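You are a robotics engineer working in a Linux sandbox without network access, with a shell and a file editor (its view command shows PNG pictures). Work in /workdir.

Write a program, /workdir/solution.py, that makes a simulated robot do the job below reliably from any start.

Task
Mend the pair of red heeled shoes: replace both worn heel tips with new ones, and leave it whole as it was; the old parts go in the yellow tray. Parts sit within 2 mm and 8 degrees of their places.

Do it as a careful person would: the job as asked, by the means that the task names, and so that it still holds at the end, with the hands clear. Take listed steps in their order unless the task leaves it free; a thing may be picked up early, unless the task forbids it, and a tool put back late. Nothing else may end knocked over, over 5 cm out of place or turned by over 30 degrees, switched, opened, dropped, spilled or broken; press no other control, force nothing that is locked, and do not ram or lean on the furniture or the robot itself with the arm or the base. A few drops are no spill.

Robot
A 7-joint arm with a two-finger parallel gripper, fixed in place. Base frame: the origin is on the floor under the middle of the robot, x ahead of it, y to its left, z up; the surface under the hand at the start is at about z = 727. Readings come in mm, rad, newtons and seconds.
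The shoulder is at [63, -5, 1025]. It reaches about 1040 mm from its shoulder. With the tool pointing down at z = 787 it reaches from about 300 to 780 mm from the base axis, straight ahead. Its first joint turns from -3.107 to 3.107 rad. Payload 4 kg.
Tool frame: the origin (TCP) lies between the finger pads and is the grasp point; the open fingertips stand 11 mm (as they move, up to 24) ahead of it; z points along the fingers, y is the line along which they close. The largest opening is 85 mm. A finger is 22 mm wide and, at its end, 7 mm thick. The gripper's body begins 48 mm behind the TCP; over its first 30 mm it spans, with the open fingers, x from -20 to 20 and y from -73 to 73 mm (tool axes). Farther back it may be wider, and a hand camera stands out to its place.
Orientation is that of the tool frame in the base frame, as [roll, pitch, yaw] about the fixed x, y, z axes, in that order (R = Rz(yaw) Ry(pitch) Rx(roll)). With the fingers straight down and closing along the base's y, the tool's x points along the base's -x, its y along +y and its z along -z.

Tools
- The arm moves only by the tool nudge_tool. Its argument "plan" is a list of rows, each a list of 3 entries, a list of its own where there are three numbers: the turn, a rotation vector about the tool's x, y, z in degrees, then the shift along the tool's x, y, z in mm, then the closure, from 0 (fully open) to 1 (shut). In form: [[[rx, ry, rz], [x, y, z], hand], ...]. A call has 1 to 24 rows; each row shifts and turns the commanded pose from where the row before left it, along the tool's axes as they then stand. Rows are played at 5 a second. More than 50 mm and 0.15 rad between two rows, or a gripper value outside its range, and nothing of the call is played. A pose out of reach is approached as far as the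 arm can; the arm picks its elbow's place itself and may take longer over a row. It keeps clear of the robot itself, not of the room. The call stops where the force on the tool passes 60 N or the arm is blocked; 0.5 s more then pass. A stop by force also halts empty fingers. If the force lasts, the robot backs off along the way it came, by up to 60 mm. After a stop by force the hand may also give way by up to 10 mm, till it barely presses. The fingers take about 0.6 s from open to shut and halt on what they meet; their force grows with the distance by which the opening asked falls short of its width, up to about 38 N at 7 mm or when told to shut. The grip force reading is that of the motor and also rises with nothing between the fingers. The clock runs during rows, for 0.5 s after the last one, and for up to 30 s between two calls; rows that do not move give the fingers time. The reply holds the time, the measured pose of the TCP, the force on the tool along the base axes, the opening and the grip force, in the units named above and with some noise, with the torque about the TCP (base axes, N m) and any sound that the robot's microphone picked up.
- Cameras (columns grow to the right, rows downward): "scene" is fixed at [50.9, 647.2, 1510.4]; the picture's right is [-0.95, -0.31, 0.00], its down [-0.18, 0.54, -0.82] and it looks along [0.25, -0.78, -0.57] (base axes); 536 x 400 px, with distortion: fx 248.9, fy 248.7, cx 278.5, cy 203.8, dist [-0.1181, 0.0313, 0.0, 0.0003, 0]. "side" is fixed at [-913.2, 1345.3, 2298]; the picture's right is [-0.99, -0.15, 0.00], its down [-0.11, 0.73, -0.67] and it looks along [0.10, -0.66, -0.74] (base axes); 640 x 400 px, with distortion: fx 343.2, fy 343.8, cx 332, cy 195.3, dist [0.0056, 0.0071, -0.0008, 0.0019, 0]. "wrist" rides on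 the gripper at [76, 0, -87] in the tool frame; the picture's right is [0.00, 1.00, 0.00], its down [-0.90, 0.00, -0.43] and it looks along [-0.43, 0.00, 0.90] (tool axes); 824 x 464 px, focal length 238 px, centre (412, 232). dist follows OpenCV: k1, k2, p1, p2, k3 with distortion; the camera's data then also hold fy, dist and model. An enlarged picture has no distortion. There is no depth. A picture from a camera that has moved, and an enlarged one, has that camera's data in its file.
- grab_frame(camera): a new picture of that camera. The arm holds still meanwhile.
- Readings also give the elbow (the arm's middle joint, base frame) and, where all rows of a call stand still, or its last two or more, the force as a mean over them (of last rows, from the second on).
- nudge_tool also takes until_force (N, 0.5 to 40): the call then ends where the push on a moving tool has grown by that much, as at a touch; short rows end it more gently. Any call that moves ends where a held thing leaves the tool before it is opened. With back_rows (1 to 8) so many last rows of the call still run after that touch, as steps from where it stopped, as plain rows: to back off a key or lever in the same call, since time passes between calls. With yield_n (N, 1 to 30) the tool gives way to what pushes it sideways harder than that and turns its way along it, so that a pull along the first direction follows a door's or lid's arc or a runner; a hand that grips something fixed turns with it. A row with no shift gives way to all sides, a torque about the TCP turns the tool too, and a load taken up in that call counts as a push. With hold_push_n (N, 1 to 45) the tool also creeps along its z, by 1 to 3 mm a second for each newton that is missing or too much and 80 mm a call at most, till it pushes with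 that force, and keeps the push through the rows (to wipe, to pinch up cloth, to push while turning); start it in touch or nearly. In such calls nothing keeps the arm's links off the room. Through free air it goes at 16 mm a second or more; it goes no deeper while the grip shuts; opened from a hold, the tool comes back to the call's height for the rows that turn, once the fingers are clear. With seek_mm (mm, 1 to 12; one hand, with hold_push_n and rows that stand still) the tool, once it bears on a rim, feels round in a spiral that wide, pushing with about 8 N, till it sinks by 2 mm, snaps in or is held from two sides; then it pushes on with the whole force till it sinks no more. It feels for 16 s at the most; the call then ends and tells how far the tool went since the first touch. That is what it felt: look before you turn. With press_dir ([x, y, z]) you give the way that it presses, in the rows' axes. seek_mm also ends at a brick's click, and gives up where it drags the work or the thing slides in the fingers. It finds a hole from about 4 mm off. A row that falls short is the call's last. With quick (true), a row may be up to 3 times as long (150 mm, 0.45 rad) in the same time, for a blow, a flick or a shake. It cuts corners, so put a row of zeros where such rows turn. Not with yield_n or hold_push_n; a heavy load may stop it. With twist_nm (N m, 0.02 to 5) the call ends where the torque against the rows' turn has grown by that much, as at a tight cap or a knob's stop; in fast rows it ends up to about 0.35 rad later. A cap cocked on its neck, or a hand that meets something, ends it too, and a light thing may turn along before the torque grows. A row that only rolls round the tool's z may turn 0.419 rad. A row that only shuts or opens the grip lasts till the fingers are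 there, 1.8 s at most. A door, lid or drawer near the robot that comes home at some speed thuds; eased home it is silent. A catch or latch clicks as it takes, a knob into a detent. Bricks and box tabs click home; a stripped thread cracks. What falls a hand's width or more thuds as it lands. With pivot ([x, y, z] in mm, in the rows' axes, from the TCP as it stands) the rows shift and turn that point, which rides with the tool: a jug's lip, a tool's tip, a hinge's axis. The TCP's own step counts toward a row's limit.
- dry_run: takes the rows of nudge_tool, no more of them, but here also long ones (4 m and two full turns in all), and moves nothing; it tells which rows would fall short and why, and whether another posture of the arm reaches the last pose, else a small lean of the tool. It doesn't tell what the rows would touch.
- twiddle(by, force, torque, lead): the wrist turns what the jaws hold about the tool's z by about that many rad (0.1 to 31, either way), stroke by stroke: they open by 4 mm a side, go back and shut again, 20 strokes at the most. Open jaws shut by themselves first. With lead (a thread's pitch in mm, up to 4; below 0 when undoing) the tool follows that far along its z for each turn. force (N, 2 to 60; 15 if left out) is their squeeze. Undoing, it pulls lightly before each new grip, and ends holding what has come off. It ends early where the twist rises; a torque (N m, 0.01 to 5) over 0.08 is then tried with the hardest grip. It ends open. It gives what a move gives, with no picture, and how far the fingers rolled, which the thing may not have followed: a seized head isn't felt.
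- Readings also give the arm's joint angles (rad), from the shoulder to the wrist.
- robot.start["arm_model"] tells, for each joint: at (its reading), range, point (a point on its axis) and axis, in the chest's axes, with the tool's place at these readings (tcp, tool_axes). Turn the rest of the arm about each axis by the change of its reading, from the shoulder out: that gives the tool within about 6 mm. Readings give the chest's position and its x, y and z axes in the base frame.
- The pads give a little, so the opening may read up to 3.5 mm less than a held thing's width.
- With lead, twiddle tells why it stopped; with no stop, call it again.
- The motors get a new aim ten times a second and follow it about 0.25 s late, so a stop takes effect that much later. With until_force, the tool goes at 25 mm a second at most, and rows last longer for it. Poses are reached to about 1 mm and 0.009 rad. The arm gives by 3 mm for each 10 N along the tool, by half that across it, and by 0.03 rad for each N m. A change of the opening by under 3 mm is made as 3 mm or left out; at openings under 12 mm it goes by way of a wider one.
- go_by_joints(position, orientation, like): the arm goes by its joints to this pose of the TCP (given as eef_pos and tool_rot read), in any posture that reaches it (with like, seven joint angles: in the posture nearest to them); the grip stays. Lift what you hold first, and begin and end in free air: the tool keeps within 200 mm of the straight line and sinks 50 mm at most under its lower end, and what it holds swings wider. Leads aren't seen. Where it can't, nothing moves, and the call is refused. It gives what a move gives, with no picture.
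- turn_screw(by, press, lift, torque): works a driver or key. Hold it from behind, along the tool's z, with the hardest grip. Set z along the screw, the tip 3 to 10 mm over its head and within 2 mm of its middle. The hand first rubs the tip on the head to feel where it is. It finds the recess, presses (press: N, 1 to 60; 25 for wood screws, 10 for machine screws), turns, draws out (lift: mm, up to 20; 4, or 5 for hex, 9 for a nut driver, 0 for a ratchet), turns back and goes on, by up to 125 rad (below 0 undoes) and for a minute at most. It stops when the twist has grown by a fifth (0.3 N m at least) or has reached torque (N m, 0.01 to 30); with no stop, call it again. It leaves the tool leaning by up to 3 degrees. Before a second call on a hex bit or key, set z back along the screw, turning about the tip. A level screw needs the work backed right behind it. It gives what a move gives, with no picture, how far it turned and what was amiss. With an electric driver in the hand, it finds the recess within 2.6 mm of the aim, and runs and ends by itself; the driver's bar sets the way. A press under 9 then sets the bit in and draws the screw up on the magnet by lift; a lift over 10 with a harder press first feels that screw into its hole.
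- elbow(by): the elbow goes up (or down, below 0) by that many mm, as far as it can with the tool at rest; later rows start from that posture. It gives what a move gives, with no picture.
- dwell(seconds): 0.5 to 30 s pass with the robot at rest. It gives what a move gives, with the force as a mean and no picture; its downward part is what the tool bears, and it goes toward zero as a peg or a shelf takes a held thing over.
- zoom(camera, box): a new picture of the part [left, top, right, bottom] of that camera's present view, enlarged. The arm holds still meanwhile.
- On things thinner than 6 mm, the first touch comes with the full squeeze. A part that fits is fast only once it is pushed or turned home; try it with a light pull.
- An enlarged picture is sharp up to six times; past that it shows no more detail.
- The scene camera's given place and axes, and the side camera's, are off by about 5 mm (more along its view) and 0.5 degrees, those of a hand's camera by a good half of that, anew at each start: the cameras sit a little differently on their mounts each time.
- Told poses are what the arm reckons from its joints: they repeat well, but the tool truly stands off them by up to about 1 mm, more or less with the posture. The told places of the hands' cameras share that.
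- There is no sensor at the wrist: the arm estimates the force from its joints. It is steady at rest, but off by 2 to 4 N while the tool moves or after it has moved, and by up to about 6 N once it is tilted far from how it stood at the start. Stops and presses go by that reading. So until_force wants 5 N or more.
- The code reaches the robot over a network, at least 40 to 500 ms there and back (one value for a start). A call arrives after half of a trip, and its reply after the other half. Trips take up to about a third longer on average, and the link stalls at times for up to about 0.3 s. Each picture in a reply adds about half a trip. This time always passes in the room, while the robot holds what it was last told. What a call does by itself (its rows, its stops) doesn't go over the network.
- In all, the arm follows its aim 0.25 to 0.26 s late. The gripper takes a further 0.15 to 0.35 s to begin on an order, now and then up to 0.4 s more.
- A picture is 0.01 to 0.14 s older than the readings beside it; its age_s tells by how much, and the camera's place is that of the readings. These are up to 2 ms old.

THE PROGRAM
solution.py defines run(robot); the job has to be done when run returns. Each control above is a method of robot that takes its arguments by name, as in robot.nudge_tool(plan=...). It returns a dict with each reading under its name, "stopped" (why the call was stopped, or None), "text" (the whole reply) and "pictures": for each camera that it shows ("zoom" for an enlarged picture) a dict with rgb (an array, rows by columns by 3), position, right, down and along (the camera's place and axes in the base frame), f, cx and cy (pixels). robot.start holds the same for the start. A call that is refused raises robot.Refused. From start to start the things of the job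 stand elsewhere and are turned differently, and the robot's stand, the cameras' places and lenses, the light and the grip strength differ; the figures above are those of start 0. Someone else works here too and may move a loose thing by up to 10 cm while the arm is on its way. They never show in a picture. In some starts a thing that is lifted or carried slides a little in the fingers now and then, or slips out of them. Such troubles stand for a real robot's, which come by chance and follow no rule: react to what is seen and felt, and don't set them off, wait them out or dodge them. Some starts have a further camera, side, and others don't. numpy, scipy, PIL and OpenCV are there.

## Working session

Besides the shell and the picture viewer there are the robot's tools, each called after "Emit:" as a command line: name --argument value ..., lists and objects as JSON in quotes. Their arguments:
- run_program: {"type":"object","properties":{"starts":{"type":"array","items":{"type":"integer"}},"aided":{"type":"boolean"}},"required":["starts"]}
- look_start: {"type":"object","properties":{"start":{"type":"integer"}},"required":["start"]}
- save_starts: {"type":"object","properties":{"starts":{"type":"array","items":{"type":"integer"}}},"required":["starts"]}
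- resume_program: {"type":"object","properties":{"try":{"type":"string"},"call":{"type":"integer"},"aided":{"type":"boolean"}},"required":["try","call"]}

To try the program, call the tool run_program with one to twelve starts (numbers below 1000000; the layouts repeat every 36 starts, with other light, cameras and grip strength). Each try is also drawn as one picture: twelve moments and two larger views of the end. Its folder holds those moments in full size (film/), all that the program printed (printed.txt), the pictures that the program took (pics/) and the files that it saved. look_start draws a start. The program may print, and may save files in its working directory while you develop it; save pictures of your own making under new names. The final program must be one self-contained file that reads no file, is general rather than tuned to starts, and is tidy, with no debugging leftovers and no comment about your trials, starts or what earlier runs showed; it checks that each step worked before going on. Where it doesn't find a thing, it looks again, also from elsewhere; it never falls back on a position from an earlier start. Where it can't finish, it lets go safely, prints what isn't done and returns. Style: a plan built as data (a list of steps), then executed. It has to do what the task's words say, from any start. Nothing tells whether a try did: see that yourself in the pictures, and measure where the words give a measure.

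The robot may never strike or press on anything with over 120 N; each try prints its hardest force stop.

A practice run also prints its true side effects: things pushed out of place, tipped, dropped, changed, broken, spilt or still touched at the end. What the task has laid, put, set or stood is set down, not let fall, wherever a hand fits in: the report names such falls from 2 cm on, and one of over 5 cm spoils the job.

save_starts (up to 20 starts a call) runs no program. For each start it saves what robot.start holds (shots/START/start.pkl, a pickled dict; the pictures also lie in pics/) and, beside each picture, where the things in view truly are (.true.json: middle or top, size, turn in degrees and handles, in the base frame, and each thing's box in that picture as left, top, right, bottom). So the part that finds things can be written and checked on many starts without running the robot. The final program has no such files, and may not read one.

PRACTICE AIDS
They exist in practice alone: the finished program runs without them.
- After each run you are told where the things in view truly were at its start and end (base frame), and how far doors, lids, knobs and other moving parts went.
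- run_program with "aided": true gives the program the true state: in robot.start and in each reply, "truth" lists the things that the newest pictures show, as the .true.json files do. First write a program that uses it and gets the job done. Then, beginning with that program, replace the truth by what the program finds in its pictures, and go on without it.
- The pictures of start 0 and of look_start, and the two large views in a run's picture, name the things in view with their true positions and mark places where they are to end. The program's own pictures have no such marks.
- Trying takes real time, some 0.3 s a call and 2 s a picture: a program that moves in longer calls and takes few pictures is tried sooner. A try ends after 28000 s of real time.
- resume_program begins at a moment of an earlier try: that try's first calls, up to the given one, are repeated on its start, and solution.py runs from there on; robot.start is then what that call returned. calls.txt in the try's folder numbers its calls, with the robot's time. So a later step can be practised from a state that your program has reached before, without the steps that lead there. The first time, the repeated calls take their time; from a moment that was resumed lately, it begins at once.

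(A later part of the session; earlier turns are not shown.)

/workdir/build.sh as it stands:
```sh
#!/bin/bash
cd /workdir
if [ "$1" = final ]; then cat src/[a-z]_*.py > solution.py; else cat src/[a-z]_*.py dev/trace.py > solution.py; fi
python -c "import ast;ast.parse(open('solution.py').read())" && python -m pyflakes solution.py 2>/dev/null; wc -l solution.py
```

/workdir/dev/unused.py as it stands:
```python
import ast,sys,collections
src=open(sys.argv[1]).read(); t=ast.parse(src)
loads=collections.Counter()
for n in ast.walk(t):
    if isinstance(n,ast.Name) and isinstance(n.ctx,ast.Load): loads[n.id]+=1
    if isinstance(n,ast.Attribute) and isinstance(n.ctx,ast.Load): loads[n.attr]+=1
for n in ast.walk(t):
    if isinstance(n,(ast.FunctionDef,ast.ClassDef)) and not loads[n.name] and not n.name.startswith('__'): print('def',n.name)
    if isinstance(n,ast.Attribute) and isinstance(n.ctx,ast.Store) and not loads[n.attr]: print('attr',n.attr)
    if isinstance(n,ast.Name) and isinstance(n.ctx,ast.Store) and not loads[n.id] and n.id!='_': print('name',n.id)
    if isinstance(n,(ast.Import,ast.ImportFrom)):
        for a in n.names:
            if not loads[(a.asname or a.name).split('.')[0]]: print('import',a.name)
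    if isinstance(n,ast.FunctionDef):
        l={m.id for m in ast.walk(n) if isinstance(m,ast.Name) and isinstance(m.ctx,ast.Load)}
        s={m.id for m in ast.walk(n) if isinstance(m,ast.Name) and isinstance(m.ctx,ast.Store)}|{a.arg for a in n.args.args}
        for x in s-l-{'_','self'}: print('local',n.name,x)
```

```bash
cd /workdir && cat src/d_space.py
```

```text
# ---------------------------------------------------------------- room to move
# Boxes are (x0, x1, y0, y1, z0, z1); drums are (radius, z0, z1). The fixtures are given
# in the bench frame, the hand in the tool's frame, and the tray and the tip in their own.

BENCH_TOP = (-118, 210, -450, 1200, -40, 0)
SHOE = [(-31, 45, -33, 33, 0, 100), (-24, 22, -25, 25, 0, 114), (-17, 17, -17, 17, 0, TREAD_HEIGHT - THICK),
        (45, 70, -35, 35, 0, 126), (70, 100, -40, 40, 0, 148), (100, 205, -45, 45, 0, 154)]
FIXTURES = {
    "bench": [BENCH_TOP],
    "walls": [(241, 600, -900, 1200, -40, 900), (-900, 600, -900, -450, -40, 900)],
    "window frame": [(212, 241, 280, 1200, -40, 900), (212, 241, -900, -280, -40, 900)],
    "stand": [(-43, 196, -106, 106, 0, 8), (130, 147, -103, 103, 0, 156)],
    "shoes": [np.add(box, np.array([0, 0, 1, 1, 0, 0]) * side * HEEL_GAP / 2) for box in SHOE for side in (1, -1)],
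    "block": [(-43, 87, 147, 194, 0, 14.5)],
    "stud rack": [(-73, -39, 295, 622, 0, 14.5), (-66, -46, 305, 612, 0, 30)],
    "boot": [(46, 155, 321, 592, 0, 8), (62, 136, 322, 590, 0, 145), (44, 150, 345, 565, 0, 145)],
    "poster": [(10, 212, 620, 1200, 0, 420)],
}
TALL = [box for boxes in FIXTURES.values() for box in boxes if box[5] > 50]  # these can hide a tip
DARK = FIXTURES["stand"] + FIXTURES["boot"] + FIXTURES["stud rack"]  # a black tip does not stand out against these
TRAY_HALF, TRAY_RIM, TRAY_FLOOR = (65, 55), 28.0, 4.0
TRAY = [(-65, 65, -55, 55, 0, TRAY_FLOOR), (-65, -60, -55, 55, 0, TRAY_RIM), (60, 65, -55, 55, 0, TRAY_RIM),
        (-65, 65, -55, -50, 0, TRAY_RIM), (-65, 65, 50, 55, 0, TRAY_RIM)]
TIP = [(-RADIUS, RADIUS, -RADIUS, RADIUS, -THICK, 0), (-10, 10, -2, 2, -PIN_END, 0)]
HAND_BOXES = [(-28, 28, -38, 38, -85, -62), (30, 100, -22, 22, -125, -80), (40, 85, -48, 48, -175, -130),
              (-66, -30, -20, 20, -128, -82)]
HAND_DRUMS = [(39, -150, -85), (47, -360, -150)]
TRAVEL_HEIGHT = 215.0
ELBOW_ROOM = 110.0
INLAND = np.array([(60, 215), (60, -320)])  # open points of the bench, well away from its edges

TIP_PLATE = np.vstack([d_outline(RADIUS)[0] + h * Z for h in np.linspace(-THICK, 0, 7)]
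                      + [[(RADIUS, y, h)] for y in (-RADIUS, RADIUS) for h in np.linspace(-THICK, 0, 7)])
TIP_HULL = np.vstack([TIP_PLATE] + [circle((x, 0, -PIN_END + 0.3), 1.5, 6, 0)[:, :3] for x in PIN_X])


def box_skin(box, spacing):
    ticks = [np.linspace(a, b, int(np.ceil((b - a) / spacing)) + 1) for a, b in np.reshape(box, (3, 2))]
    points = np.stack(np.meshgrid(*ticks), -1).reshape(-1, 3)
    return points[(np.isclose(points, box[0::2]) | np.isclose(points, box[1::2])).any(1)]


@functools.cache
def hand_skin(width):
    """Groups of points on the hand, in the tool's frame, each with the margin that it must keep."""
    face, end = width / 2, finger_reach(width)
    knuckle = min(68, 54 + 0.5 * width)
    pad = box_skin((-11, 11, face, face + 7, end - 24, end), 4)
    links = np.vstack([box_skin(box, 10) for box in (
        (-8, 8, face + 7, face + 13, end - 40, end - 11), (-14, 14, face, face + 18, end - 48, end - 36),
        (-19.5, 19.5, face - 4, face + 32, end - 62, end - 44), (-19.5, 19.5, 20, knuckle, -88, -58),
        (-19.5, 19.5, face, (face + 32 + knuckle) / 2, -58, end - 62))])
    body = np.vstack([box_skin(box, 16) for box in HAND_BOXES]
                     + [circle(z * Z, radius, 16, 0)[:, :3] for radius, low, high in HAND_DRUMS
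                        for z in np.linspace(low, high, 8)])
    mirror = np.array([1, -1, 1])
    return [(np.vstack([pad, pad * mirror]), 0.8), (np.vstack([links, links * mirror]), 2.5), (body, 4.0)]


class Room:
    """What stands about, as groups of boxes that each have a frame."""

    def __init__(self, bench, others=()):
        self.bench = bench
        groups = [(bench, sum(FIXTURES.values(), []))] + list(others)
        self.groups = [(inverse(frame), np.array(boxes, float)[:, 0::2], np.array(boxes, float)[:, 1::2])
                       for frame, boxes in groups]

    def distance(self, points, most):
        """The least distance from these points to anything, up to most."""
        for into, low, high in self.groups:
            local = apply(into, points)
            near = ((local.max(0) > low - most) & (local.min(0) < high + most)).all(1)
            if near.any():
                gaps = np.maximum(np.maximum(low[near, None] - local, local - high[near, None]), 0)
                most = min(most, np.sqrt((gaps ** 2).sum(2).min()))
        return most

    def clearance(self, tools, width, enough=6.0):
        """The room that the hand has to spare at these poses, up to enough; below 0 it has too little."""
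        for points, margin in hand_skin(round(width)):
            for tool in tools:
                enough = min(enough, self.distance(apply(tool, points), enough + margin + 0.1) - margin)
                if enough < -0.7:
                    return enough
        return enough


def in_sight(eye, points, frame, boxes):
    """Which points none of these boxes hides from the eye."""
    start, ends = apply(inverse(frame), eye), apply(inverse(frame), points)
    clear = np.ones(ends.shape[:-1], bool)
    ray = np.where(np.abs(ends - start) < 1e-6, 1e-6, ends - start)
    for box in boxes:
        near, far = (box[0::2] - start) / ray, (box[1::2] - start) / ray
        clear &= np.maximum(np.minimum(near, far).max(-1), 0) > np.minimum(np.maximum(near, far).min(-1), 1)
    return clear


# ---------------------------------------------------------------- grasps
# A grasp is the tool's pose in the tip's frame, with the width between the pads and a cost.

MOST_LEAN = np.radians(58)

# Axes in which a tip may be let go, each with a cost: best are those that leave the tread up.
POSTURES = ([(rot(side * tilt * X), cost) for side in (-1, 1)
             for tilt, cost in ((0.61, 0.5), (1.05, 2.5), (1.3, 5.0), (1.53, 9.0), (1.68, 13.0))]
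            + [(rot(tilt * Y), cost)
               for tilt, cost in ((0, 0.0), (0.98, 4.0), (1.53, 10.0), (1.68, 14.0), (np.pi, 24.0))])


def lean_of(tool):
    """The angle between the fingers and straight down."""
    return np.arccos(max(min(-tool[2, 2], 1.0), -1.0))


def square_grasps():
    """Grasps flat on two opposite walls of the plate that leave its underside free."""
    for quarter, pitch in itertools.product(range(4), np.radians(np.arange(-35, 36, 5))):
        axes = hand_axes(quarter * np.pi / 2) @ rot(pitch * Y)
        depth = min(7.5, 10.5 - 11 * abs(np.sin(pitch)))
        pad_end = np.array([0 if quarter % 2 else 3, 0, -depth])
        yield pose(pad_end - finger_reach(2 * RADIUS) * axes[:, 2], axes), 2 * RADIUS, (pitch / 0.3) ** 2


def rough_grasps(up, step):
    """Grasps in any direction, step degrees apart, that hold the plate by friction, for a tip with this side up."""
    offsets = np.array(list(itertools.product(np.arange(-9, 10, 3), np.arange(-2, 18, 1.0))))
    lanes = [np.abs(offsets[:, 0] - x) < 4 for x in (-6, 0, 6)] if step < 15 else [True]
    for spin, roll, pitch in np.radians(list(itertools.product(np.arange(0, 360, step), np.arange(-30, 31, step),
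                                                               np.arange(-180, 180, step)))):
        axes = hand_axes(spin) @ rot(roll * X) @ rot(pitch * Y)
        down = -up @ axes
        if down[2] < np.cos(MOST_LEAN):
            continue
        local = (TIP_PLATE + THICK / 2 * Z) @ axes
        low, high = local[:, 1].min(), local[:, 1].max()
        touches = [local[np.abs(local[:, 1] - side) < 0.25][:, ::2] for side in (low, high)]
        skew = np.linalg.norm(touches[0][:, None] - touches[1], axis=2).min() / (high - low)
        if skew > 0.5:
            continue
        hold = np.min([np.minimum(11 - np.abs(t[:, 0] - offsets[:, :1]), offsets[:, 1:] - t[:, 1]).max(1)
                       for t in touches], 0)
        sink = offsets @ down[::2] + 11 * abs(down[0]) + (high - low + 22) / 2 * abs(down[1])
        slanted = 0.5 * (abs(np.sin(2 * spin)) + abs(roll) / 0.4)
        for least, lane in itertools.product((2.5, 3.5, 4.5, 6.0), lanes):
            firm = (hold >= least) & lane
            if firm.any():
                x, z = offsets[np.argmin(np.where(firm, sink + 0.05 * np.abs(offsets[:, 0]), np.inf))]
                place = axes @ (x, (low + high) / 2, z - finger_reach(high - low)) - THICK / 2 * Z
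                yield pose(place, axes), high - low, 6 * skew + 20 * max(skew - 0.3, 0) + slanted + 30 / least ** 2


def overhang(grasp, width):
    """How far the pads stand out below the plate."""
    corners = [(x, y * width / 2, finger_reach(width)) for x in (-11, 11) for y in (-1, 1)]
    return -THICK - apply(grasp, corners)[:, 2].min()


def stood_on(place, axes):
    """The pose in which a tip with these axes stands on this point."""
    hull = TIP_HULL @ axes.T
    return pose(place - np.append((hull.min(0) + hull.max(0))[:2] / 2, hull[:, 2].min()), axes)


def drop_height(axes, grasp, width):
    """How far above a flat top a tip with these axes has to be let go for the open fingers to stay clear of it."""
    corners = [(x, y * (width / 2 + 11), finger_reach(width)) for x in (-11, 11) for y in (-1, 1)]
    return max(2 - apply(stood_on(0 * Z, axes) @ grasp, corners)[:, 2].min(), 1.5)


def ways_to_lay(grasp, width):
    """The postures in which a tip can be laid down from this grasp, each with its cost."""
    for axes, cost in POSTURES:
        if lean_of(axes @ grasp[:3, :3]) < MOST_LEAN and drop_height(axes, grasp, width) < 7:
            yield axes, cost + 0.6 * (drop_height(axes, grasp, width) - 1.5)


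@functools.cache
def all_grasps(up, step):
    """Grasps for a tip with this side up, each with a further cost for the best way to lay it down."""
    return [(grasp, width, cost, min((extra + (lean_of(axes @ grasp[:3, :3]) / 0.8) ** 2
                                      for axes, extra in ways_to_lay(grasp, width)), default=25))
            for grasp, width, cost in itertools.chain(rough_grasps(unit(np.array(up)), step), square_grasps())]
```

```bash
cd /workdir && cat src/b_vision.py
```

```text
# ---------------------------------------------------------------- pictures

class View:
    """A picture with its camera's pose; mount corrects the told pose."""

    def __init__(self, picture, mount=np.eye(4)):
        axes = np.array([picture["right"], picture["down"], picture["along"]], float).T
        self.frame = pose(picture["position"], rot(rotvec(axes))) @ mount
        self.eye = self.frame[:3, 3]
        self.f = picture["f"]
        self.centre = np.array([picture["cx"], picture["cy"]]) - 0.5
        self.rgb = np.ascontiguousarray(picture["rgb"])
        self.size = np.array(self.rgb.shape[1::-1])

    def tone(self):
        """Log colours, in which dark and bright things show alike contrast."""
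        return np.log(cv2.GaussianBlur(self.rgb.astype(np.float32), (0, 0), 1.0) + 12)

    def project(self, points):
        local = (points - self.eye) @ self.frame[:3, :3]
        return self.centre + self.f * local[..., :2] / np.maximum(local[..., 2:], 1e-3)

    def scale(self, point):
        """Pixels per mm at this point."""
        return self.f / max((point - self.eye) @ self.frame[:3, 2], 1e-3)

    def inside(self, pixels, margin=0):
        return ((pixels >= margin) & (pixels <= self.size - 1 - margin)).all(-1)

    def read(self, image, pixels):
        grid = np.clip(pixels, -1e4, 1e4).astype(np.float32)
        return cv2.remap(image, grid, None, cv2.INTER_LINEAR, borderMode=cv2.BORDER_REPLICATE)

    def patch(self, points, spacing):
        """Log colours on a grid of points that lie so many mm apart, and where it is in view."""
        pixels = self.project(points)
        middle = points[points.shape[0] // 2, points.shape[1] // 2]
        blur = 0.35 * spacing * min(self.scale(middle), 20)
        image = np.log(cv2.GaussianBlur(self.rgb.astype(np.float32), (0, 0), max(blur, 0.5)) + 12)
        return self.read(image, pixels), self.inside(pixels)


def plane_grid(frame, xs, ys):
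    gx, gy = np.meshgrid(xs, ys, indexing="ij")
    return apply(frame, np.stack([gx, gy, 0 * gx], -1))


def peaks(score, size, count):
    """Indices of the highest local maxima."""
    found = np.argwhere(score == ndimage.maximum_filter(score, size))
    return found[np.argsort(-score[tuple(found.T)])[:count]]


# ---------------------------------------------------------------- edge models
# A model maps the eye's place (in the thing's frame) to rows of edge samples:
# point, tangent, polarity (1: brighter on the left, seen from outside; 0: either)
# and the part that the sample belongs to.

OUTLINE, CREASE, MARK, PIN = range(4)


def edge_rows(points, tangents, polarity, part):
    rows = np.empty((len(points), 8))
    rows[:, :3], rows[:, 3:6], rows[:, 6], rows[:, 7] = points, tangents, polarity, part
    return rows


def segment(a, b, count, polarity=0, part=MARK):
    a, b = np.array(a, float), np.array(b, float)
    return edge_rows(a + np.outer((np.arange(count) + 0.5) / count, b - a), unit(b - a), polarity, part)


def circle(centre, radius, count, polarity):
    angle = np.arange(count) * 2 * np.pi / count
    out = np.stack([np.cos(angle), np.sin(angle), 0 * angle], -1)
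    return edge_rows(centre + radius * out, np.cross(Z, out), polarity, MARK)


def d_outline(radius):
    """Points round the D, anticlockwise, with their outward normals."""
    angle = np.linspace(np.pi / 2, 3 * np.pi / 2, 26)
    arc = np.stack([np.cos(angle), np.sin(angle), 0 * angle], -1)
    side = np.linspace(2, radius - 1.5, 7)[:, None] * X
    front = np.linspace(1.5 - radius, radius - 1.5, 16)[:, None] * Y
    points = np.vstack([radius * arc, side - radius * Y, front + radius * X, side[::-1] + radius * Y])
    return points, np.vstack([arc, [-Y] * 7, [X] * 16, [Y] * 7])


RIM, RIM_OUT = d_outline(RADIUS - BEVEL)
RIBS = np.vstack([segment((x + s * RIB_WIDTH / 2, -s * RIB_HALF, 0), (x + s * RIB_WIDTH / 2, s * RIB_HALF, 0), 6, 1)
                  for x in RIB_X for s in (1, -1)]
                 + [segment((x + s * 0.1, s * RIB_HALF, 0), (x - s * 0.1, s * RIB_HALF, 0), 1, 1)
                    for x in RIB_X for s in (1, -1)])


def over_plate(points, margin=0.0):
    x, y = points[..., 0], points[..., 1]
    return (np.hypot(np.minimum(x, 0), y) < RADIUS + margin) & (x < RADIUS + margin)


def plate_edges(eye):
    """The plate's silhouette, and the creases between faces that are both in sight."""
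    rows = []
    tangent = np.cross(Z, RIM_OUT)
    for height, normal in ((-BEVEL, Z), (BEVEL - THICK, -Z)):
        points = RIM + height * Z
        sight = unit(eye - points)
        face, wall = sight @ normal > 0, (sight * RIM_OUT).sum(1) > 0
        graze = unit(np.cross(tangent, sight))
        graze *= np.sign((graze * (RIM_OUT + normal)).sum(1))[:, None]
        crease = face & wall
        points = points + BEVEL * np.where(crease[:, None], unit(RIM_OUT + normal), graze)
        rows.append(edge_rows(points, tangent, 0, np.where(crease, CREASE, OUTLINE))[face | wall])
    sight = unit(eye)
    across = unit(np.cross(Z, sight))
    count = int(round(4 * np.hypot(*sight[:2])))
    for out in (across, -across):
        corner = (RADIUS - BEVEL) * (out if out[0] < 0 else X + np.sign(out[1]) * Y) + BEVEL * out
        rows.append(segment(corner - Z, corner - (THICK - 1) * Z, count, 0, OUTLINE))
    return np.vstack(rows)


def pin_edges(eye):
    """Those flanks of the pins that the plate does not hide."""
    sight = unit(eye)
    across = unit(np.cross(Z, sight)) * PIN_RADIUS
    count = int(round(4 * np.hypot(*sight[:2])))
    flanks = [x * X + side * across for x in PIN_X for side in (-1, 1)]
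    rows = np.vstack([segment(top - (THICK + 1) * Z, top - (PIN_END - 2) * Z, count, 0, PIN) for top in flanks])
    if eye[2] > -THICK:
        sight = eye - rows[:, :3]
        rows = rows[~over_plate(rows[:, :3] + sight * (-THICK - rows[:, 2:3]) / sight[:, 2:], 1.0)]
    return rows


def worn_tip_edges(eye):
    return np.vstack([plate_edges(eye), pin_edges(eye)])


def new_tip_edges(eye):
    ribs = RIBS if unit(eye)[2] > 0.3 else RIBS[:0]
    return np.vstack([worn_tip_edges(eye), ribs])


def bare_heel_edges(eye):
    """The heel's face, in the frame of the tip that belongs on it."""
    rows = plate_edges(eye + THICK * Z)
    rows = np.vstack([rows[rows[:, 2] > -2]] + [circle(x * X, HOLE_RADIUS, 24, -1) for x in PIN_X])
    rows[:, 2] -= THICK
    return rows


def pad_edges(width):
    """The pale flanks of both finger pads, in the tool's frame."""
    low, high = finger_reach(width) - 37.5, finger_reach(width) - 4
    rows = []
    for side in (-1, 1):
        near, far = sorted(side * (width / 2 + np.array([1.55, 6.75])))
        rows += [segment((11, far, low + 1), (11, far, high), 14, 1),
                 segment((11, near, high), (11, near, low + 1), 14, 1),
                 segment((11, near + 0.8, low), (11, far - 0.8, low), 8, 1)]
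    return np.vstack(rows)


# ---------------------------------------------------------------- model fitting

def edge_probe(view, frame, rows, reach):
    """Look across each model edge, up to reach mm, for the nearest strong edge in the picture.

    Returns the points, their normals in the picture, and the offsets (mm) and strengths found.
    """
    points = apply(frame, rows[:, :3])
    scale = view.scale(points.mean(0))
    pixels = view.project(points)
    along = unit(view.project(points + 0.1 * rows[:, 3:6] @ frame[:3, :3].T) - pixels)
    left = np.stack([along[:, 1], -along[:, 0]], -1)
    pitch = max(reach * scale / 12, 0.7)
    count = int(np.ceil(reach * scale / pitch)) + 1
    steps = np.arange(-count, count + 1) * pitch
    line = pixels[:, None] + steps[:, None] * left[:, None]
    profile = sum(view.read(view.tone, line + k * 0.4 * scale * along[:, None]) for k in (-1, 0, 1)) / 3
    slope = ndimage.gaussian_filter1d(profile, max(0.12 * scale / pitch, 0.6), axis=1, order=1) * scale / pitch
    signed = np.maximum(slope.mean(2) * rows[:, 6:7], 0)
    strength = np.where(rows[:, 6:7] != 0, signed, np.sqrt((slope ** 2).mean(2)))
    before, here, after = strength[:, :-2], strength[:, 1:-1], strength[:, 2:]
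    merit = np.where((here > before) & (here >= after), here / (here + 0.25), 0)
    best = np.argmax(merit * np.exp(-(steps[1:-1] / scale / reach) ** 2), 1)
    before, here, after, merit = (a[np.arange(len(rows)), best] for a in (before, here, after, merit))
    fine = np.clip(0.5 * (before - after) / np.minimum(before - 2 * here + after, -1e-6), -0.5, 0.5)
    return points, left * (1 / scale), (steps[1:-1][best] + fine * pitch) / scale, merit * view.inside(pixels, 2)


UPRIGHT = (5, 5, 8, 0.001, 0.001, 0.2)  # the slack of a thing that cannot tilt


def nudged(frame, step):
    """The frame shifted by step[:3] and turned about its origin by step[3:], in base axes."""
    return pose(frame[:3, 3] + step[:3], rot(step[3:]) @ frame[:3, :3])


def fit(views, model, frame, slack, reaches):
    """Refine a pose so that the model's edges meet those in the pictures.

    slack: how far the first guess may be off, as three shifts and three turns in
    base axes, or as a matrix whose rows are the restraints.
    """
    guess = frame
    restraint = np.diag(1 / np.array(slack, float)) if np.ndim(slack) == 1 else slack
    for reach in reaches:
        slopes, offsets, weights = [], [], []
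        for view in views:
            rows = model(apply(inverse(frame), view.eye))
            points, normal, offset, merit = edge_probe(view, frame, rows, reach)
            pixels = view.project(points)
            shift = np.stack([((view.project(points + 0.01 * axis) - pixels) * normal).sum(1) * 100
                              for axis in (X, Y, Z)], -1)
            slopes.append(np.hstack([shift, np.cross(points - frame[:3, 3], shift)]))
            offsets.append(offset)
            weights.append(merit * np.where(rows[:, 7] == CREASE, 0.3, 1))
        slopes, offsets, weights = np.vstack(slopes), np.hstack(offsets), np.hstack(weights)
        gone = np.hstack([frame[:3, 3] - guess[:3, 3], rotvec(frame[:3, :3] @ guess[:3, :3].T)])
        step = np.zeros(6)
        for width in (1.0, 0.5, 0.3):
            spread = max(width * reach, 0.15)
            weight = weights / (1 + ((offsets - slopes @ step) / spread) ** 2) ** 2 / max(0.5 * reach, 0.4) ** 2
            step = np.linalg.solve(slopes.T @ (slopes * weight[:, None]) + restraint.T @ restraint,
                                   slopes.T @ (weight * offsets) - restraint.T @ restraint @ gone)
        frame = nudged(frame, step)
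    return frame


def support(view, model, frame, parts=(OUTLINE, MARK, PIN)):
    """For each edge sample of these parts, its normal in the picture and how well the picture bears it out."""
    rows = model(apply(inverse(frame), view.eye))
    rows = rows[np.isin(rows[:, 7], parts)]
    if not len(rows):
        return np.eye(2), np.zeros(2)
    _, normal, offset, merit = edge_probe(view, frame, rows, 1.0)
    return normal, np.minimum(merit * 2.5, 1) * np.exp(-(offset / 0.45) ** 2)


def agreement(view, model, frame, parts=(OUTLINE, MARK, PIN)):
    """How well the picture bears out the model's edges, from 0 to 1."""
    return float(support(view, model, frame, parts)[1].mean())


def likeness(view, model, frame):
    """Agreement in which the weakest direction counts for half, so that two parallel lines do not pass for a tip."""
    normal, borne = support(view, model, frame)
    weights = (normal @ circle(0 * Z, 1, 24, 0)[:, :2].T) ** 2 + 1e-12
    return float(borne.mean() + (borne @ weights / weights.sum(0)).min()) / 2


def scan(view, model, frame, shifts, tolerance=0.6):
    """The best of many shifts of a pose, and how strong the edges under the model are there."""
    rows = model(apply(inverse(frame), view.eye))
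    rows = rows[rows[:, 7] != CREASE]
    points = apply(frame, rows[:, :3])
    scale = view.scale(points.mean(0))
    along = unit(view.project(points + 0.1 * rows[:, 3:6] @ frame[:3, :3].T) - view.project(points))
    across = tolerance * scale * np.stack([along[:, 1], -along[:, 0]], -1)
    soft = cv2.GaussianBlur(view.tone, (0, 0), 0.5 * tolerance * scale)
    pixels = view.project(points + shifts[:, None])
    step = view.read(soft, pixels + across) - view.read(soft, pixels - across)
    step = np.where(rows[:, 6] != 0, step.mean(2) * rows[:, 6], np.sqrt((step ** 2).mean(2)))
    score = (step / (np.abs(step) + 0.12) * view.inside(pixels)).mean(1)
    return score.max(), shifted(frame, shifts[np.argmax(score)])


def lattice(axes, spans, step):
    """Shifts that fill a box along the given axes (rows)."""
    return np.array(list(itertools.product(*[np.arange(-s, s + 0.01, step) for s in spans]))) @ np.array(axes)


def frame_along(z_axis):
    x_axis = unit(np.cross(Y if abs(z_axis[1]) < 0.9 else X, z_axis))
    return np.array([x_axis, np.cross(z_axis, x_axis), z_axis]).T


class Sketches:
    """A tip's edge directions as seen from every side, for finding it in any posture."""

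    HALF, PLAY = 27, 12
    MIDDLE = -THICK / 2 * Z
    TILTS = ((0, 0.9, 6), (0.9, 2.0, 6), (2.0, 2.85, 2), (2.85, np.pi, 4))  # from, to, and guesses in that range

    def __init__(self, model, sides=170, spins=32):
        self.model, self.axes = model, []
        side = 2 * self.HALF + 1
        cells, values = [], []
        for k in range(sides):
            height, angle = 1 - (2 * k + 1) / sides, k * np.pi * (3 - np.sqrt(5))
            toward = np.append(np.sqrt(1 - height ** 2) * np.array([np.cos(angle), np.sin(angle)]), height)
            rows = model(self.MIDDLE + 250 * toward)
            weight = np.array([1, 0.3, 0.7, 0.7])[rows[:, 7].astype(int)]
            weight /= np.sqrt(100 * weight.sum())
            for spin in np.arange(spins) * 2 * np.pi / spins:
                axes = rot(spin * Z) @ frame_along(toward).T
                points, tangents = (rows[:, :3] - self.MIDDLE) @ axes.T, rows[:, 3:6] @ axes.T
                spot = np.round(points[:, :2] * 250 / (250 - points[:, 2:])).astype(int) + self.HALF
                cell = 2 * (spot[:, 0] * side + spot[:, 1])
                twice = 2 * np.arctan2(tangents[:, 1], tangents[:, 0])
                cells.append(np.hstack([cell, cell + 1]))
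                values.append(np.hstack([-weight * np.cos(twice), -weight * np.sin(twice)]))
                self.axes.append(axes)
        self.axes = np.array(self.axes)
        starts = np.cumsum([0] + [len(c) for c in cells])
        self.bank = sparse.csr_matrix((np.hstack(values).astype(np.float32), np.hstack(cells), starts),
                                      (len(cells), 2 * side * side))

    def guesses(self, view, near):
        """The likeliest poses of a tip about this point, some for each way that it may lie."""
        facing = pose(near, frame_along(unit(view.eye - near)))
        span = np.arange(-self.HALF - self.PLAY, self.HALF + self.PLAY + 0.1, 0.5)
        tone, _ = view.patch(plane_grid(facing, span, span), 0.5)
        dx, dy = (ndimage.gaussian_filter(tone, (0.8, 0.8, 0), order) * 2 for order in ((1, 0, 0), (0, 1, 0)))
        field = np.stack([(dx * dx - dy * dy).mean(2), 2 * (dx * dy).mean(2)], -1)
        field /= (dx * dx + dy * dy).mean(2)[..., None] + 0.07 ** 2
        field = cv2.GaussianBlur(field, (0, 0), 1.3)[::2, ::2]
        side = 2 * self.HALF + 1
        offsets = [(i, j) for i in range(0, 2 * self.PLAY + 1) for j in range(i % 2, 2 * self.PLAY + 1, 2)]
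        windows = np.stack([field[i:i + side, j:j + side].ravel() for i, j in offsets], 1)
        axes = facing[:3, :3] @ self.axes
        tilt, score = np.arccos(np.clip(axes[:, 2, 2], -1, 1)), self.bank @ windows
        ranking = np.argsort(-score.max(1))
        for least, most, count in self.TILTS:
            found = []
            for k in ranking[(least <= tilt[ranking]) & (tilt[ranking] <= most)]:
                middle = apply(facing, np.append(np.array(offsets[score[k].argmax()]) - self.PLAY, 0))
                guess = pose(middle - axes[k] @ self.MIDDLE, axes[k])
                if not any(gap < 3 and turn < 0.33 for gap, turn in (apart(guess, other) for other in found)):
                    found.append(guess)
                if len(found) == count:
                    break
            yield from found
```

```bash
cd /workdir && cat src/c_find.py
```

```text
# ---------------------------------------------------------------- finding things

def blob_score(image, spacing, inner, outer, spare):
    """By how much a disc outshines its surround, leaving out the spare worst of 12 directions."""
    core = cv2.GaussianBlur(image, (0, 0), 0.5 * inner / spacing)
    soft = cv2.GaussianBlur(image, (0, 0), 3 / spacing)
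    ring = [ndimage.shift(soft, np.round(outer / spacing * np.array([np.cos(a), np.sin(a)])), order=0, mode="nearest")
            for a in np.arange(12) * np.pi / 6]
    return core - np.sort(ring, 0)[11 - spare]


def bench_guesses(view, count):
    """Bench frames that fit two pale spots with dark between them and tan soles ahead, best first."""
    grid = plane_grid(pose((0, 0, BENCH_HEIGHT + TREAD_HEIGHT)), np.arange(0, 860, 2.0), np.arange(-800, 800, 2.0))
    pixels = view.project(grid)
    tone = view.read(view.tone, pixels)
    score = blob_score(1.5 * tone[..., 2] - 0.5 * tone[..., 0], 2.0, 13, 25, 1) * view.inside(pixels, 3)
    spots = [(score[i, j], grid[i, j]) for i, j in peaks(score, 13, 60) if score[i, j] > 0.1]
    ranked = []
    for (a, right), (b, left) in itertools.permutations(spots, 2):
        misfit = abs(np.linalg.norm(left - right) - HEEL_GAP)
        if misfit < 14:
            across = unit(left - right)
            treads = pose((left + right) / 2, np.array([np.cross(across, Z), across, Z]).T)
            probes = plane_grid(shifted(treads, -8 * Z), (0, 90, 105, 120), (-HEEL_GAP / 2, 0, HEEL_GAP / 2))
            colour = view.read(view.tone, view.project(probes))
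            soles, tips = colour[1:, ::2].mean(0), colour[0, ::2].mean(0)
            tan = np.minimum(soles[:, 0] - soles[:, 2] - tips[0] + tips[2], soles[:, 0] - colour[0, 1, 0]).min()
            ranked.append((min(a, b, 0.7) + min(tan, 0.6) - misfit / 50, shifted(treads, -TREAD_HEIGHT * Z)))
    return [frame for _, frame in sorted(ranked, key=lambda entry: -entry[0])[:count]]


def seat_of(bench, side):
    """The pose of a tip that sits on the left (1) or right (-1) heel."""
    return bench @ pose((0, side * HEEL_GAP / 2, TREAD_HEIGHT))


def bench_under(seats):
    left, right = seats[LEFT][:3, 3], seats[RIGHT][:3, 3]
    across = left - right
    return pose((left + right) / 2 - TREAD_HEIGHT * Z, rot(np.arctan2(-across[0], across[1]) * Z))


def find_upright(view, model, guess, play, turn, lift=UPRIGHT[2]):
    """Fit a level thing that lies within play mm sideways, lift mm in height and turn rad of the guess."""
    shifts = lattice((X, Y), (play, play), 1.0)
    _, best = max((scan(view, model, guess @ pose(axes=rot(angle * Z)), shifts, 0.8)
                   for angle in np.arange(-turn, turn + 0.01, 0.08)), key=lambda result: result[0])
    return fit([view], model, best, (*UPRIGHT[:2], lift, *UPRIGHT[3:]), (2.5, 2, 1.5, 1, 0.7, 0.5))


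def bench_grid(view, room):
    """Points 2 mm apart just over the bench, their log colours, and which of them are in plain sight."""
    grid = plane_grid(shifted(room.bench, 14 * Z), np.arange(-150, 240, 2.0), np.arange(-480, 760, 2.0))
    pixels, local = view.project(grid), apply(inverse(room.bench), grid)
    shown = view.inside(pixels, 3) & (pixels[..., 1] < view.centre[1] + 0.06 * view.f)  # the fingers begin there
    shown &= ((local[..., :2] > BENCH_TOP[0:4:2]) & (local[..., :2] < BENCH_TOP[1:4:2])).all(-1)
    shown[shown] = in_sight(view.eye, grid[shown], room.bench, TALL)
    return grid, view.read(view.tone, pixels), shown


def yellowness(tone):
    return tone[..., 1] - tone[..., 2]


def tray_pattern(points):
    """For points in the tray's frame: 1 in a band inside its outline, -1 in a band outside it, else 0."""
    depth = (TRAY_HALF - np.abs(points[..., :2])).min(-1) + 2
    return (np.clip(depth / 2, -1, 1) * (depth < 16) * (depth > -14)).astype(np.float32)


def find_tray(view, room):
    """The yellow tray, or None."""
    grid, tone, shown = bench_grid(view, room)
    if not shown.any():
        return None
    yellow = yellowness(tone)
    image = (np.clip(yellow - np.median(yellow[shown]), 0, 0.3) - 0.05) * shown
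    span = np.arange(-100, 101, 2.0)

    def best_place(yaw):
        kernel = tray_pattern(plane_grid(pose(axes=rot(-yaw * Z)), span, span))
        score = cv2.filter2D(image, -1, kernel, borderType=cv2.BORDER_CONSTANT)
        place = grid[np.unravel_index(np.argmax(score), score.shape)] - 14 * Z
        return score.max(), pose(place, room.bench[:3, :3] @ rot(yaw * Z)), np.count_nonzero(kernel)

    _, frame, whole = max(map(best_place, np.radians(np.arange(-90, 90, 3))), key=lambda result: result[0])
    pattern = tray_pattern(apply(inverse(frame), grid)) * shown
    inside, outside = yellow[pattern > 0], yellow[pattern < 0]
    if min(len(inside), len(outside)) < 0.18 * whole or np.median(inside) - np.median(outside) < 0.12:
        return None
    level = (np.median(inside) + np.median(outside)) / 2
    if min(np.mean(inside > level), np.mean(outside < level)) < 0.75:
        return None
    return Tray(frame, np.count_nonzero(pattern) / whole, level)


def tray_misfit(view, tray):
    """The share of the picture round the tray that is yellow where it should not be, or the other way round."""
    span = np.arange(-110, 111, 4.0)
    grid = plane_grid(tray.frame, span, span)
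    pixels = view.project(grid)
    shown = view.inside(pixels, 3) & (pixels[..., 1] < view.centre[1] - 0.1 * view.f)
    yellow = yellowness(view.read(view.tone, pixels)) > tray.level
    return np.count_nonzero(shown & (yellow == in_sight(view.eye, grid, tray.frame, TRAY))) / (shown.sum() + 1)


def is_over(tray, point):
    return tray is not None and (np.abs(apply(inverse(tray.frame), point)[:2]) < TRAY_HALF).all()


def tip_spots(view, room, kind):
    """Points where a loose tip of this kind may lie, with a score each, best first."""
    grid, tone, shown = bench_grid(view, room)
    image = 0.5 * tone[..., 2] - tone[..., 0] if kind == NEW else tone[..., 2]
    if kind == NEW and shown.any():
        below = view.eye + (grid - view.eye) * (view.eye[2] - room.bench[2, 3]) / (view.eye[2] - grid[0, 0, 2])
        plain = ndimage.binary_erosion(shown & in_sight(view.eye, below, room.bench, DARK))
        image = np.maximum(image - np.median(image[shown]), 0) * plain
    score = blob_score(image, 2.0, 13, 28, 3) * ndimage.binary_erosion(shown)
    return [(score[i, j], grid[i, j]) for i, j in peaks(score, 15, 30) if score[i, j] > 0.05]


def evidence(view, model, frame):
    """How many of the model's edge samples the picture bears out, less a toll on all of them."""
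    rows = model(apply(inverse(frame), view.eye))
    return (agreement(view, model, frame) - 0.5) * np.count_nonzero(rows[:, 7] != CREASE)


def face_tone(view, frame):
    """The log brightness of the plate."""
    span = np.linspace(-11, 11, 12)
    pixels = view.project(plane_grid(frame @ pose(Sketches.MIDDLE), span, span))
    return float(np.median(view.read(view.tone, pixels)[..., 2]))


def find_tip(view, room, sketches, near, expected=()):
    """The likeliest pose of a tip that lies about this point, perhaps in one of the expected poses."""
    def merit(frame):
        hull = apply(frame, TIP_HULL)
        afloat, sunk = room.distance(hull, 20), room.bench[2, 3] - hull[:, 2].min()
        as_expected = any(is_near(frame, known, 8, 0.3) for known in expected)
        return evidence(view, sketches.model, frame) + 2 * as_expected - 2 * max(afloat - 3, sunk - 3, 0)

    best = max((fit([view], sketches.model, guess, (5, 5, 4, 0.2, 0.2, 0.2), (2.5, 2, 1.5, 1, 1, 0.7, 0.5, 0.5))
                for guess in itertools.chain(expected, sketches.guesses(view, near))), key=merit)
    upward = best[:3, np.argmax(np.abs(best[2, :3]))]
    flat = pose(best[:3, 3], rot(np.cross(upward, Z) * np.sign(upward[2])) @ best[:3, :3])
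    flat = fit([view], sketches.model, flat, UPRIGHT, (1.5, 1, 0.7, 0.5))
    return flat if merit(flat) > merit(best) - 2.5 else best


def find_held(view, plain_model, tool, guess):
    """The pose of a tip that is squashed between the pads and may have slid or swung, and how well it fits."""
    axes = tool[:3, :3]
    line = axes[:, 1] @ guess[:3, :3]

    def model(eye):
        rows = plain_model(eye)
        rows[:, :3] -= SQUASH * np.outer((rows[:, :3] - Sketches.MIDDLE) @ line, line)
        return rows

    guess = shifted(guess, -((apply(guess, Sketches.MIDDLE) - tool[:3, 3]) @ axes[:, 1]) * axes[:, 1])
    shifts = lattice(axes.T[::2], (9, 9), 1.0)
    starts = sorted((scan(view, model, nudged(guess, np.append(np.zeros(3), swing * axes[:, 1])), shifts)
                     for swing in np.arange(-0.6, 0.61, 0.1)), key=lambda result: -result[0])
    restraint = np.kron(np.eye(2), axes.T) / np.array([3, 1, 3, 0.05, 0.1, 0.05])[:, None]
    fits = [fit([view], model, start, restraint, (2, 1.5, 1, 0.7, 0.5, 0.5))
            for start in [guess] + [start for _, start in starts[:5]]]
    frame = max(fits, key=lambda frame: agreement(view, model, frame, range(4)) - 0.005 * apart(frame, guess)[0])
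    return frame, agreement(view, model, frame)
```

```bash
cd /workdir && ./build.sh final && python dev/unused.py solution.py; awk 'length>120' solution.py | wc -l; grep -n -E "open\(|pickle|truth|\.json|imwrite|savez|trace|TODO|start [0-9]" solution.py; grep -n "print(" solution.py; md5sum solution.py
```

```text
1971 solution.py
def run
0
1955:            print(f"Trying again: {reason}.")
1971:    print("\n".join(undone) or "Both heels have new tips, and the worn ones are in the yellow tray.")
a1d651efa096e5e76bc2f775e3f4c51a  solution.py
```

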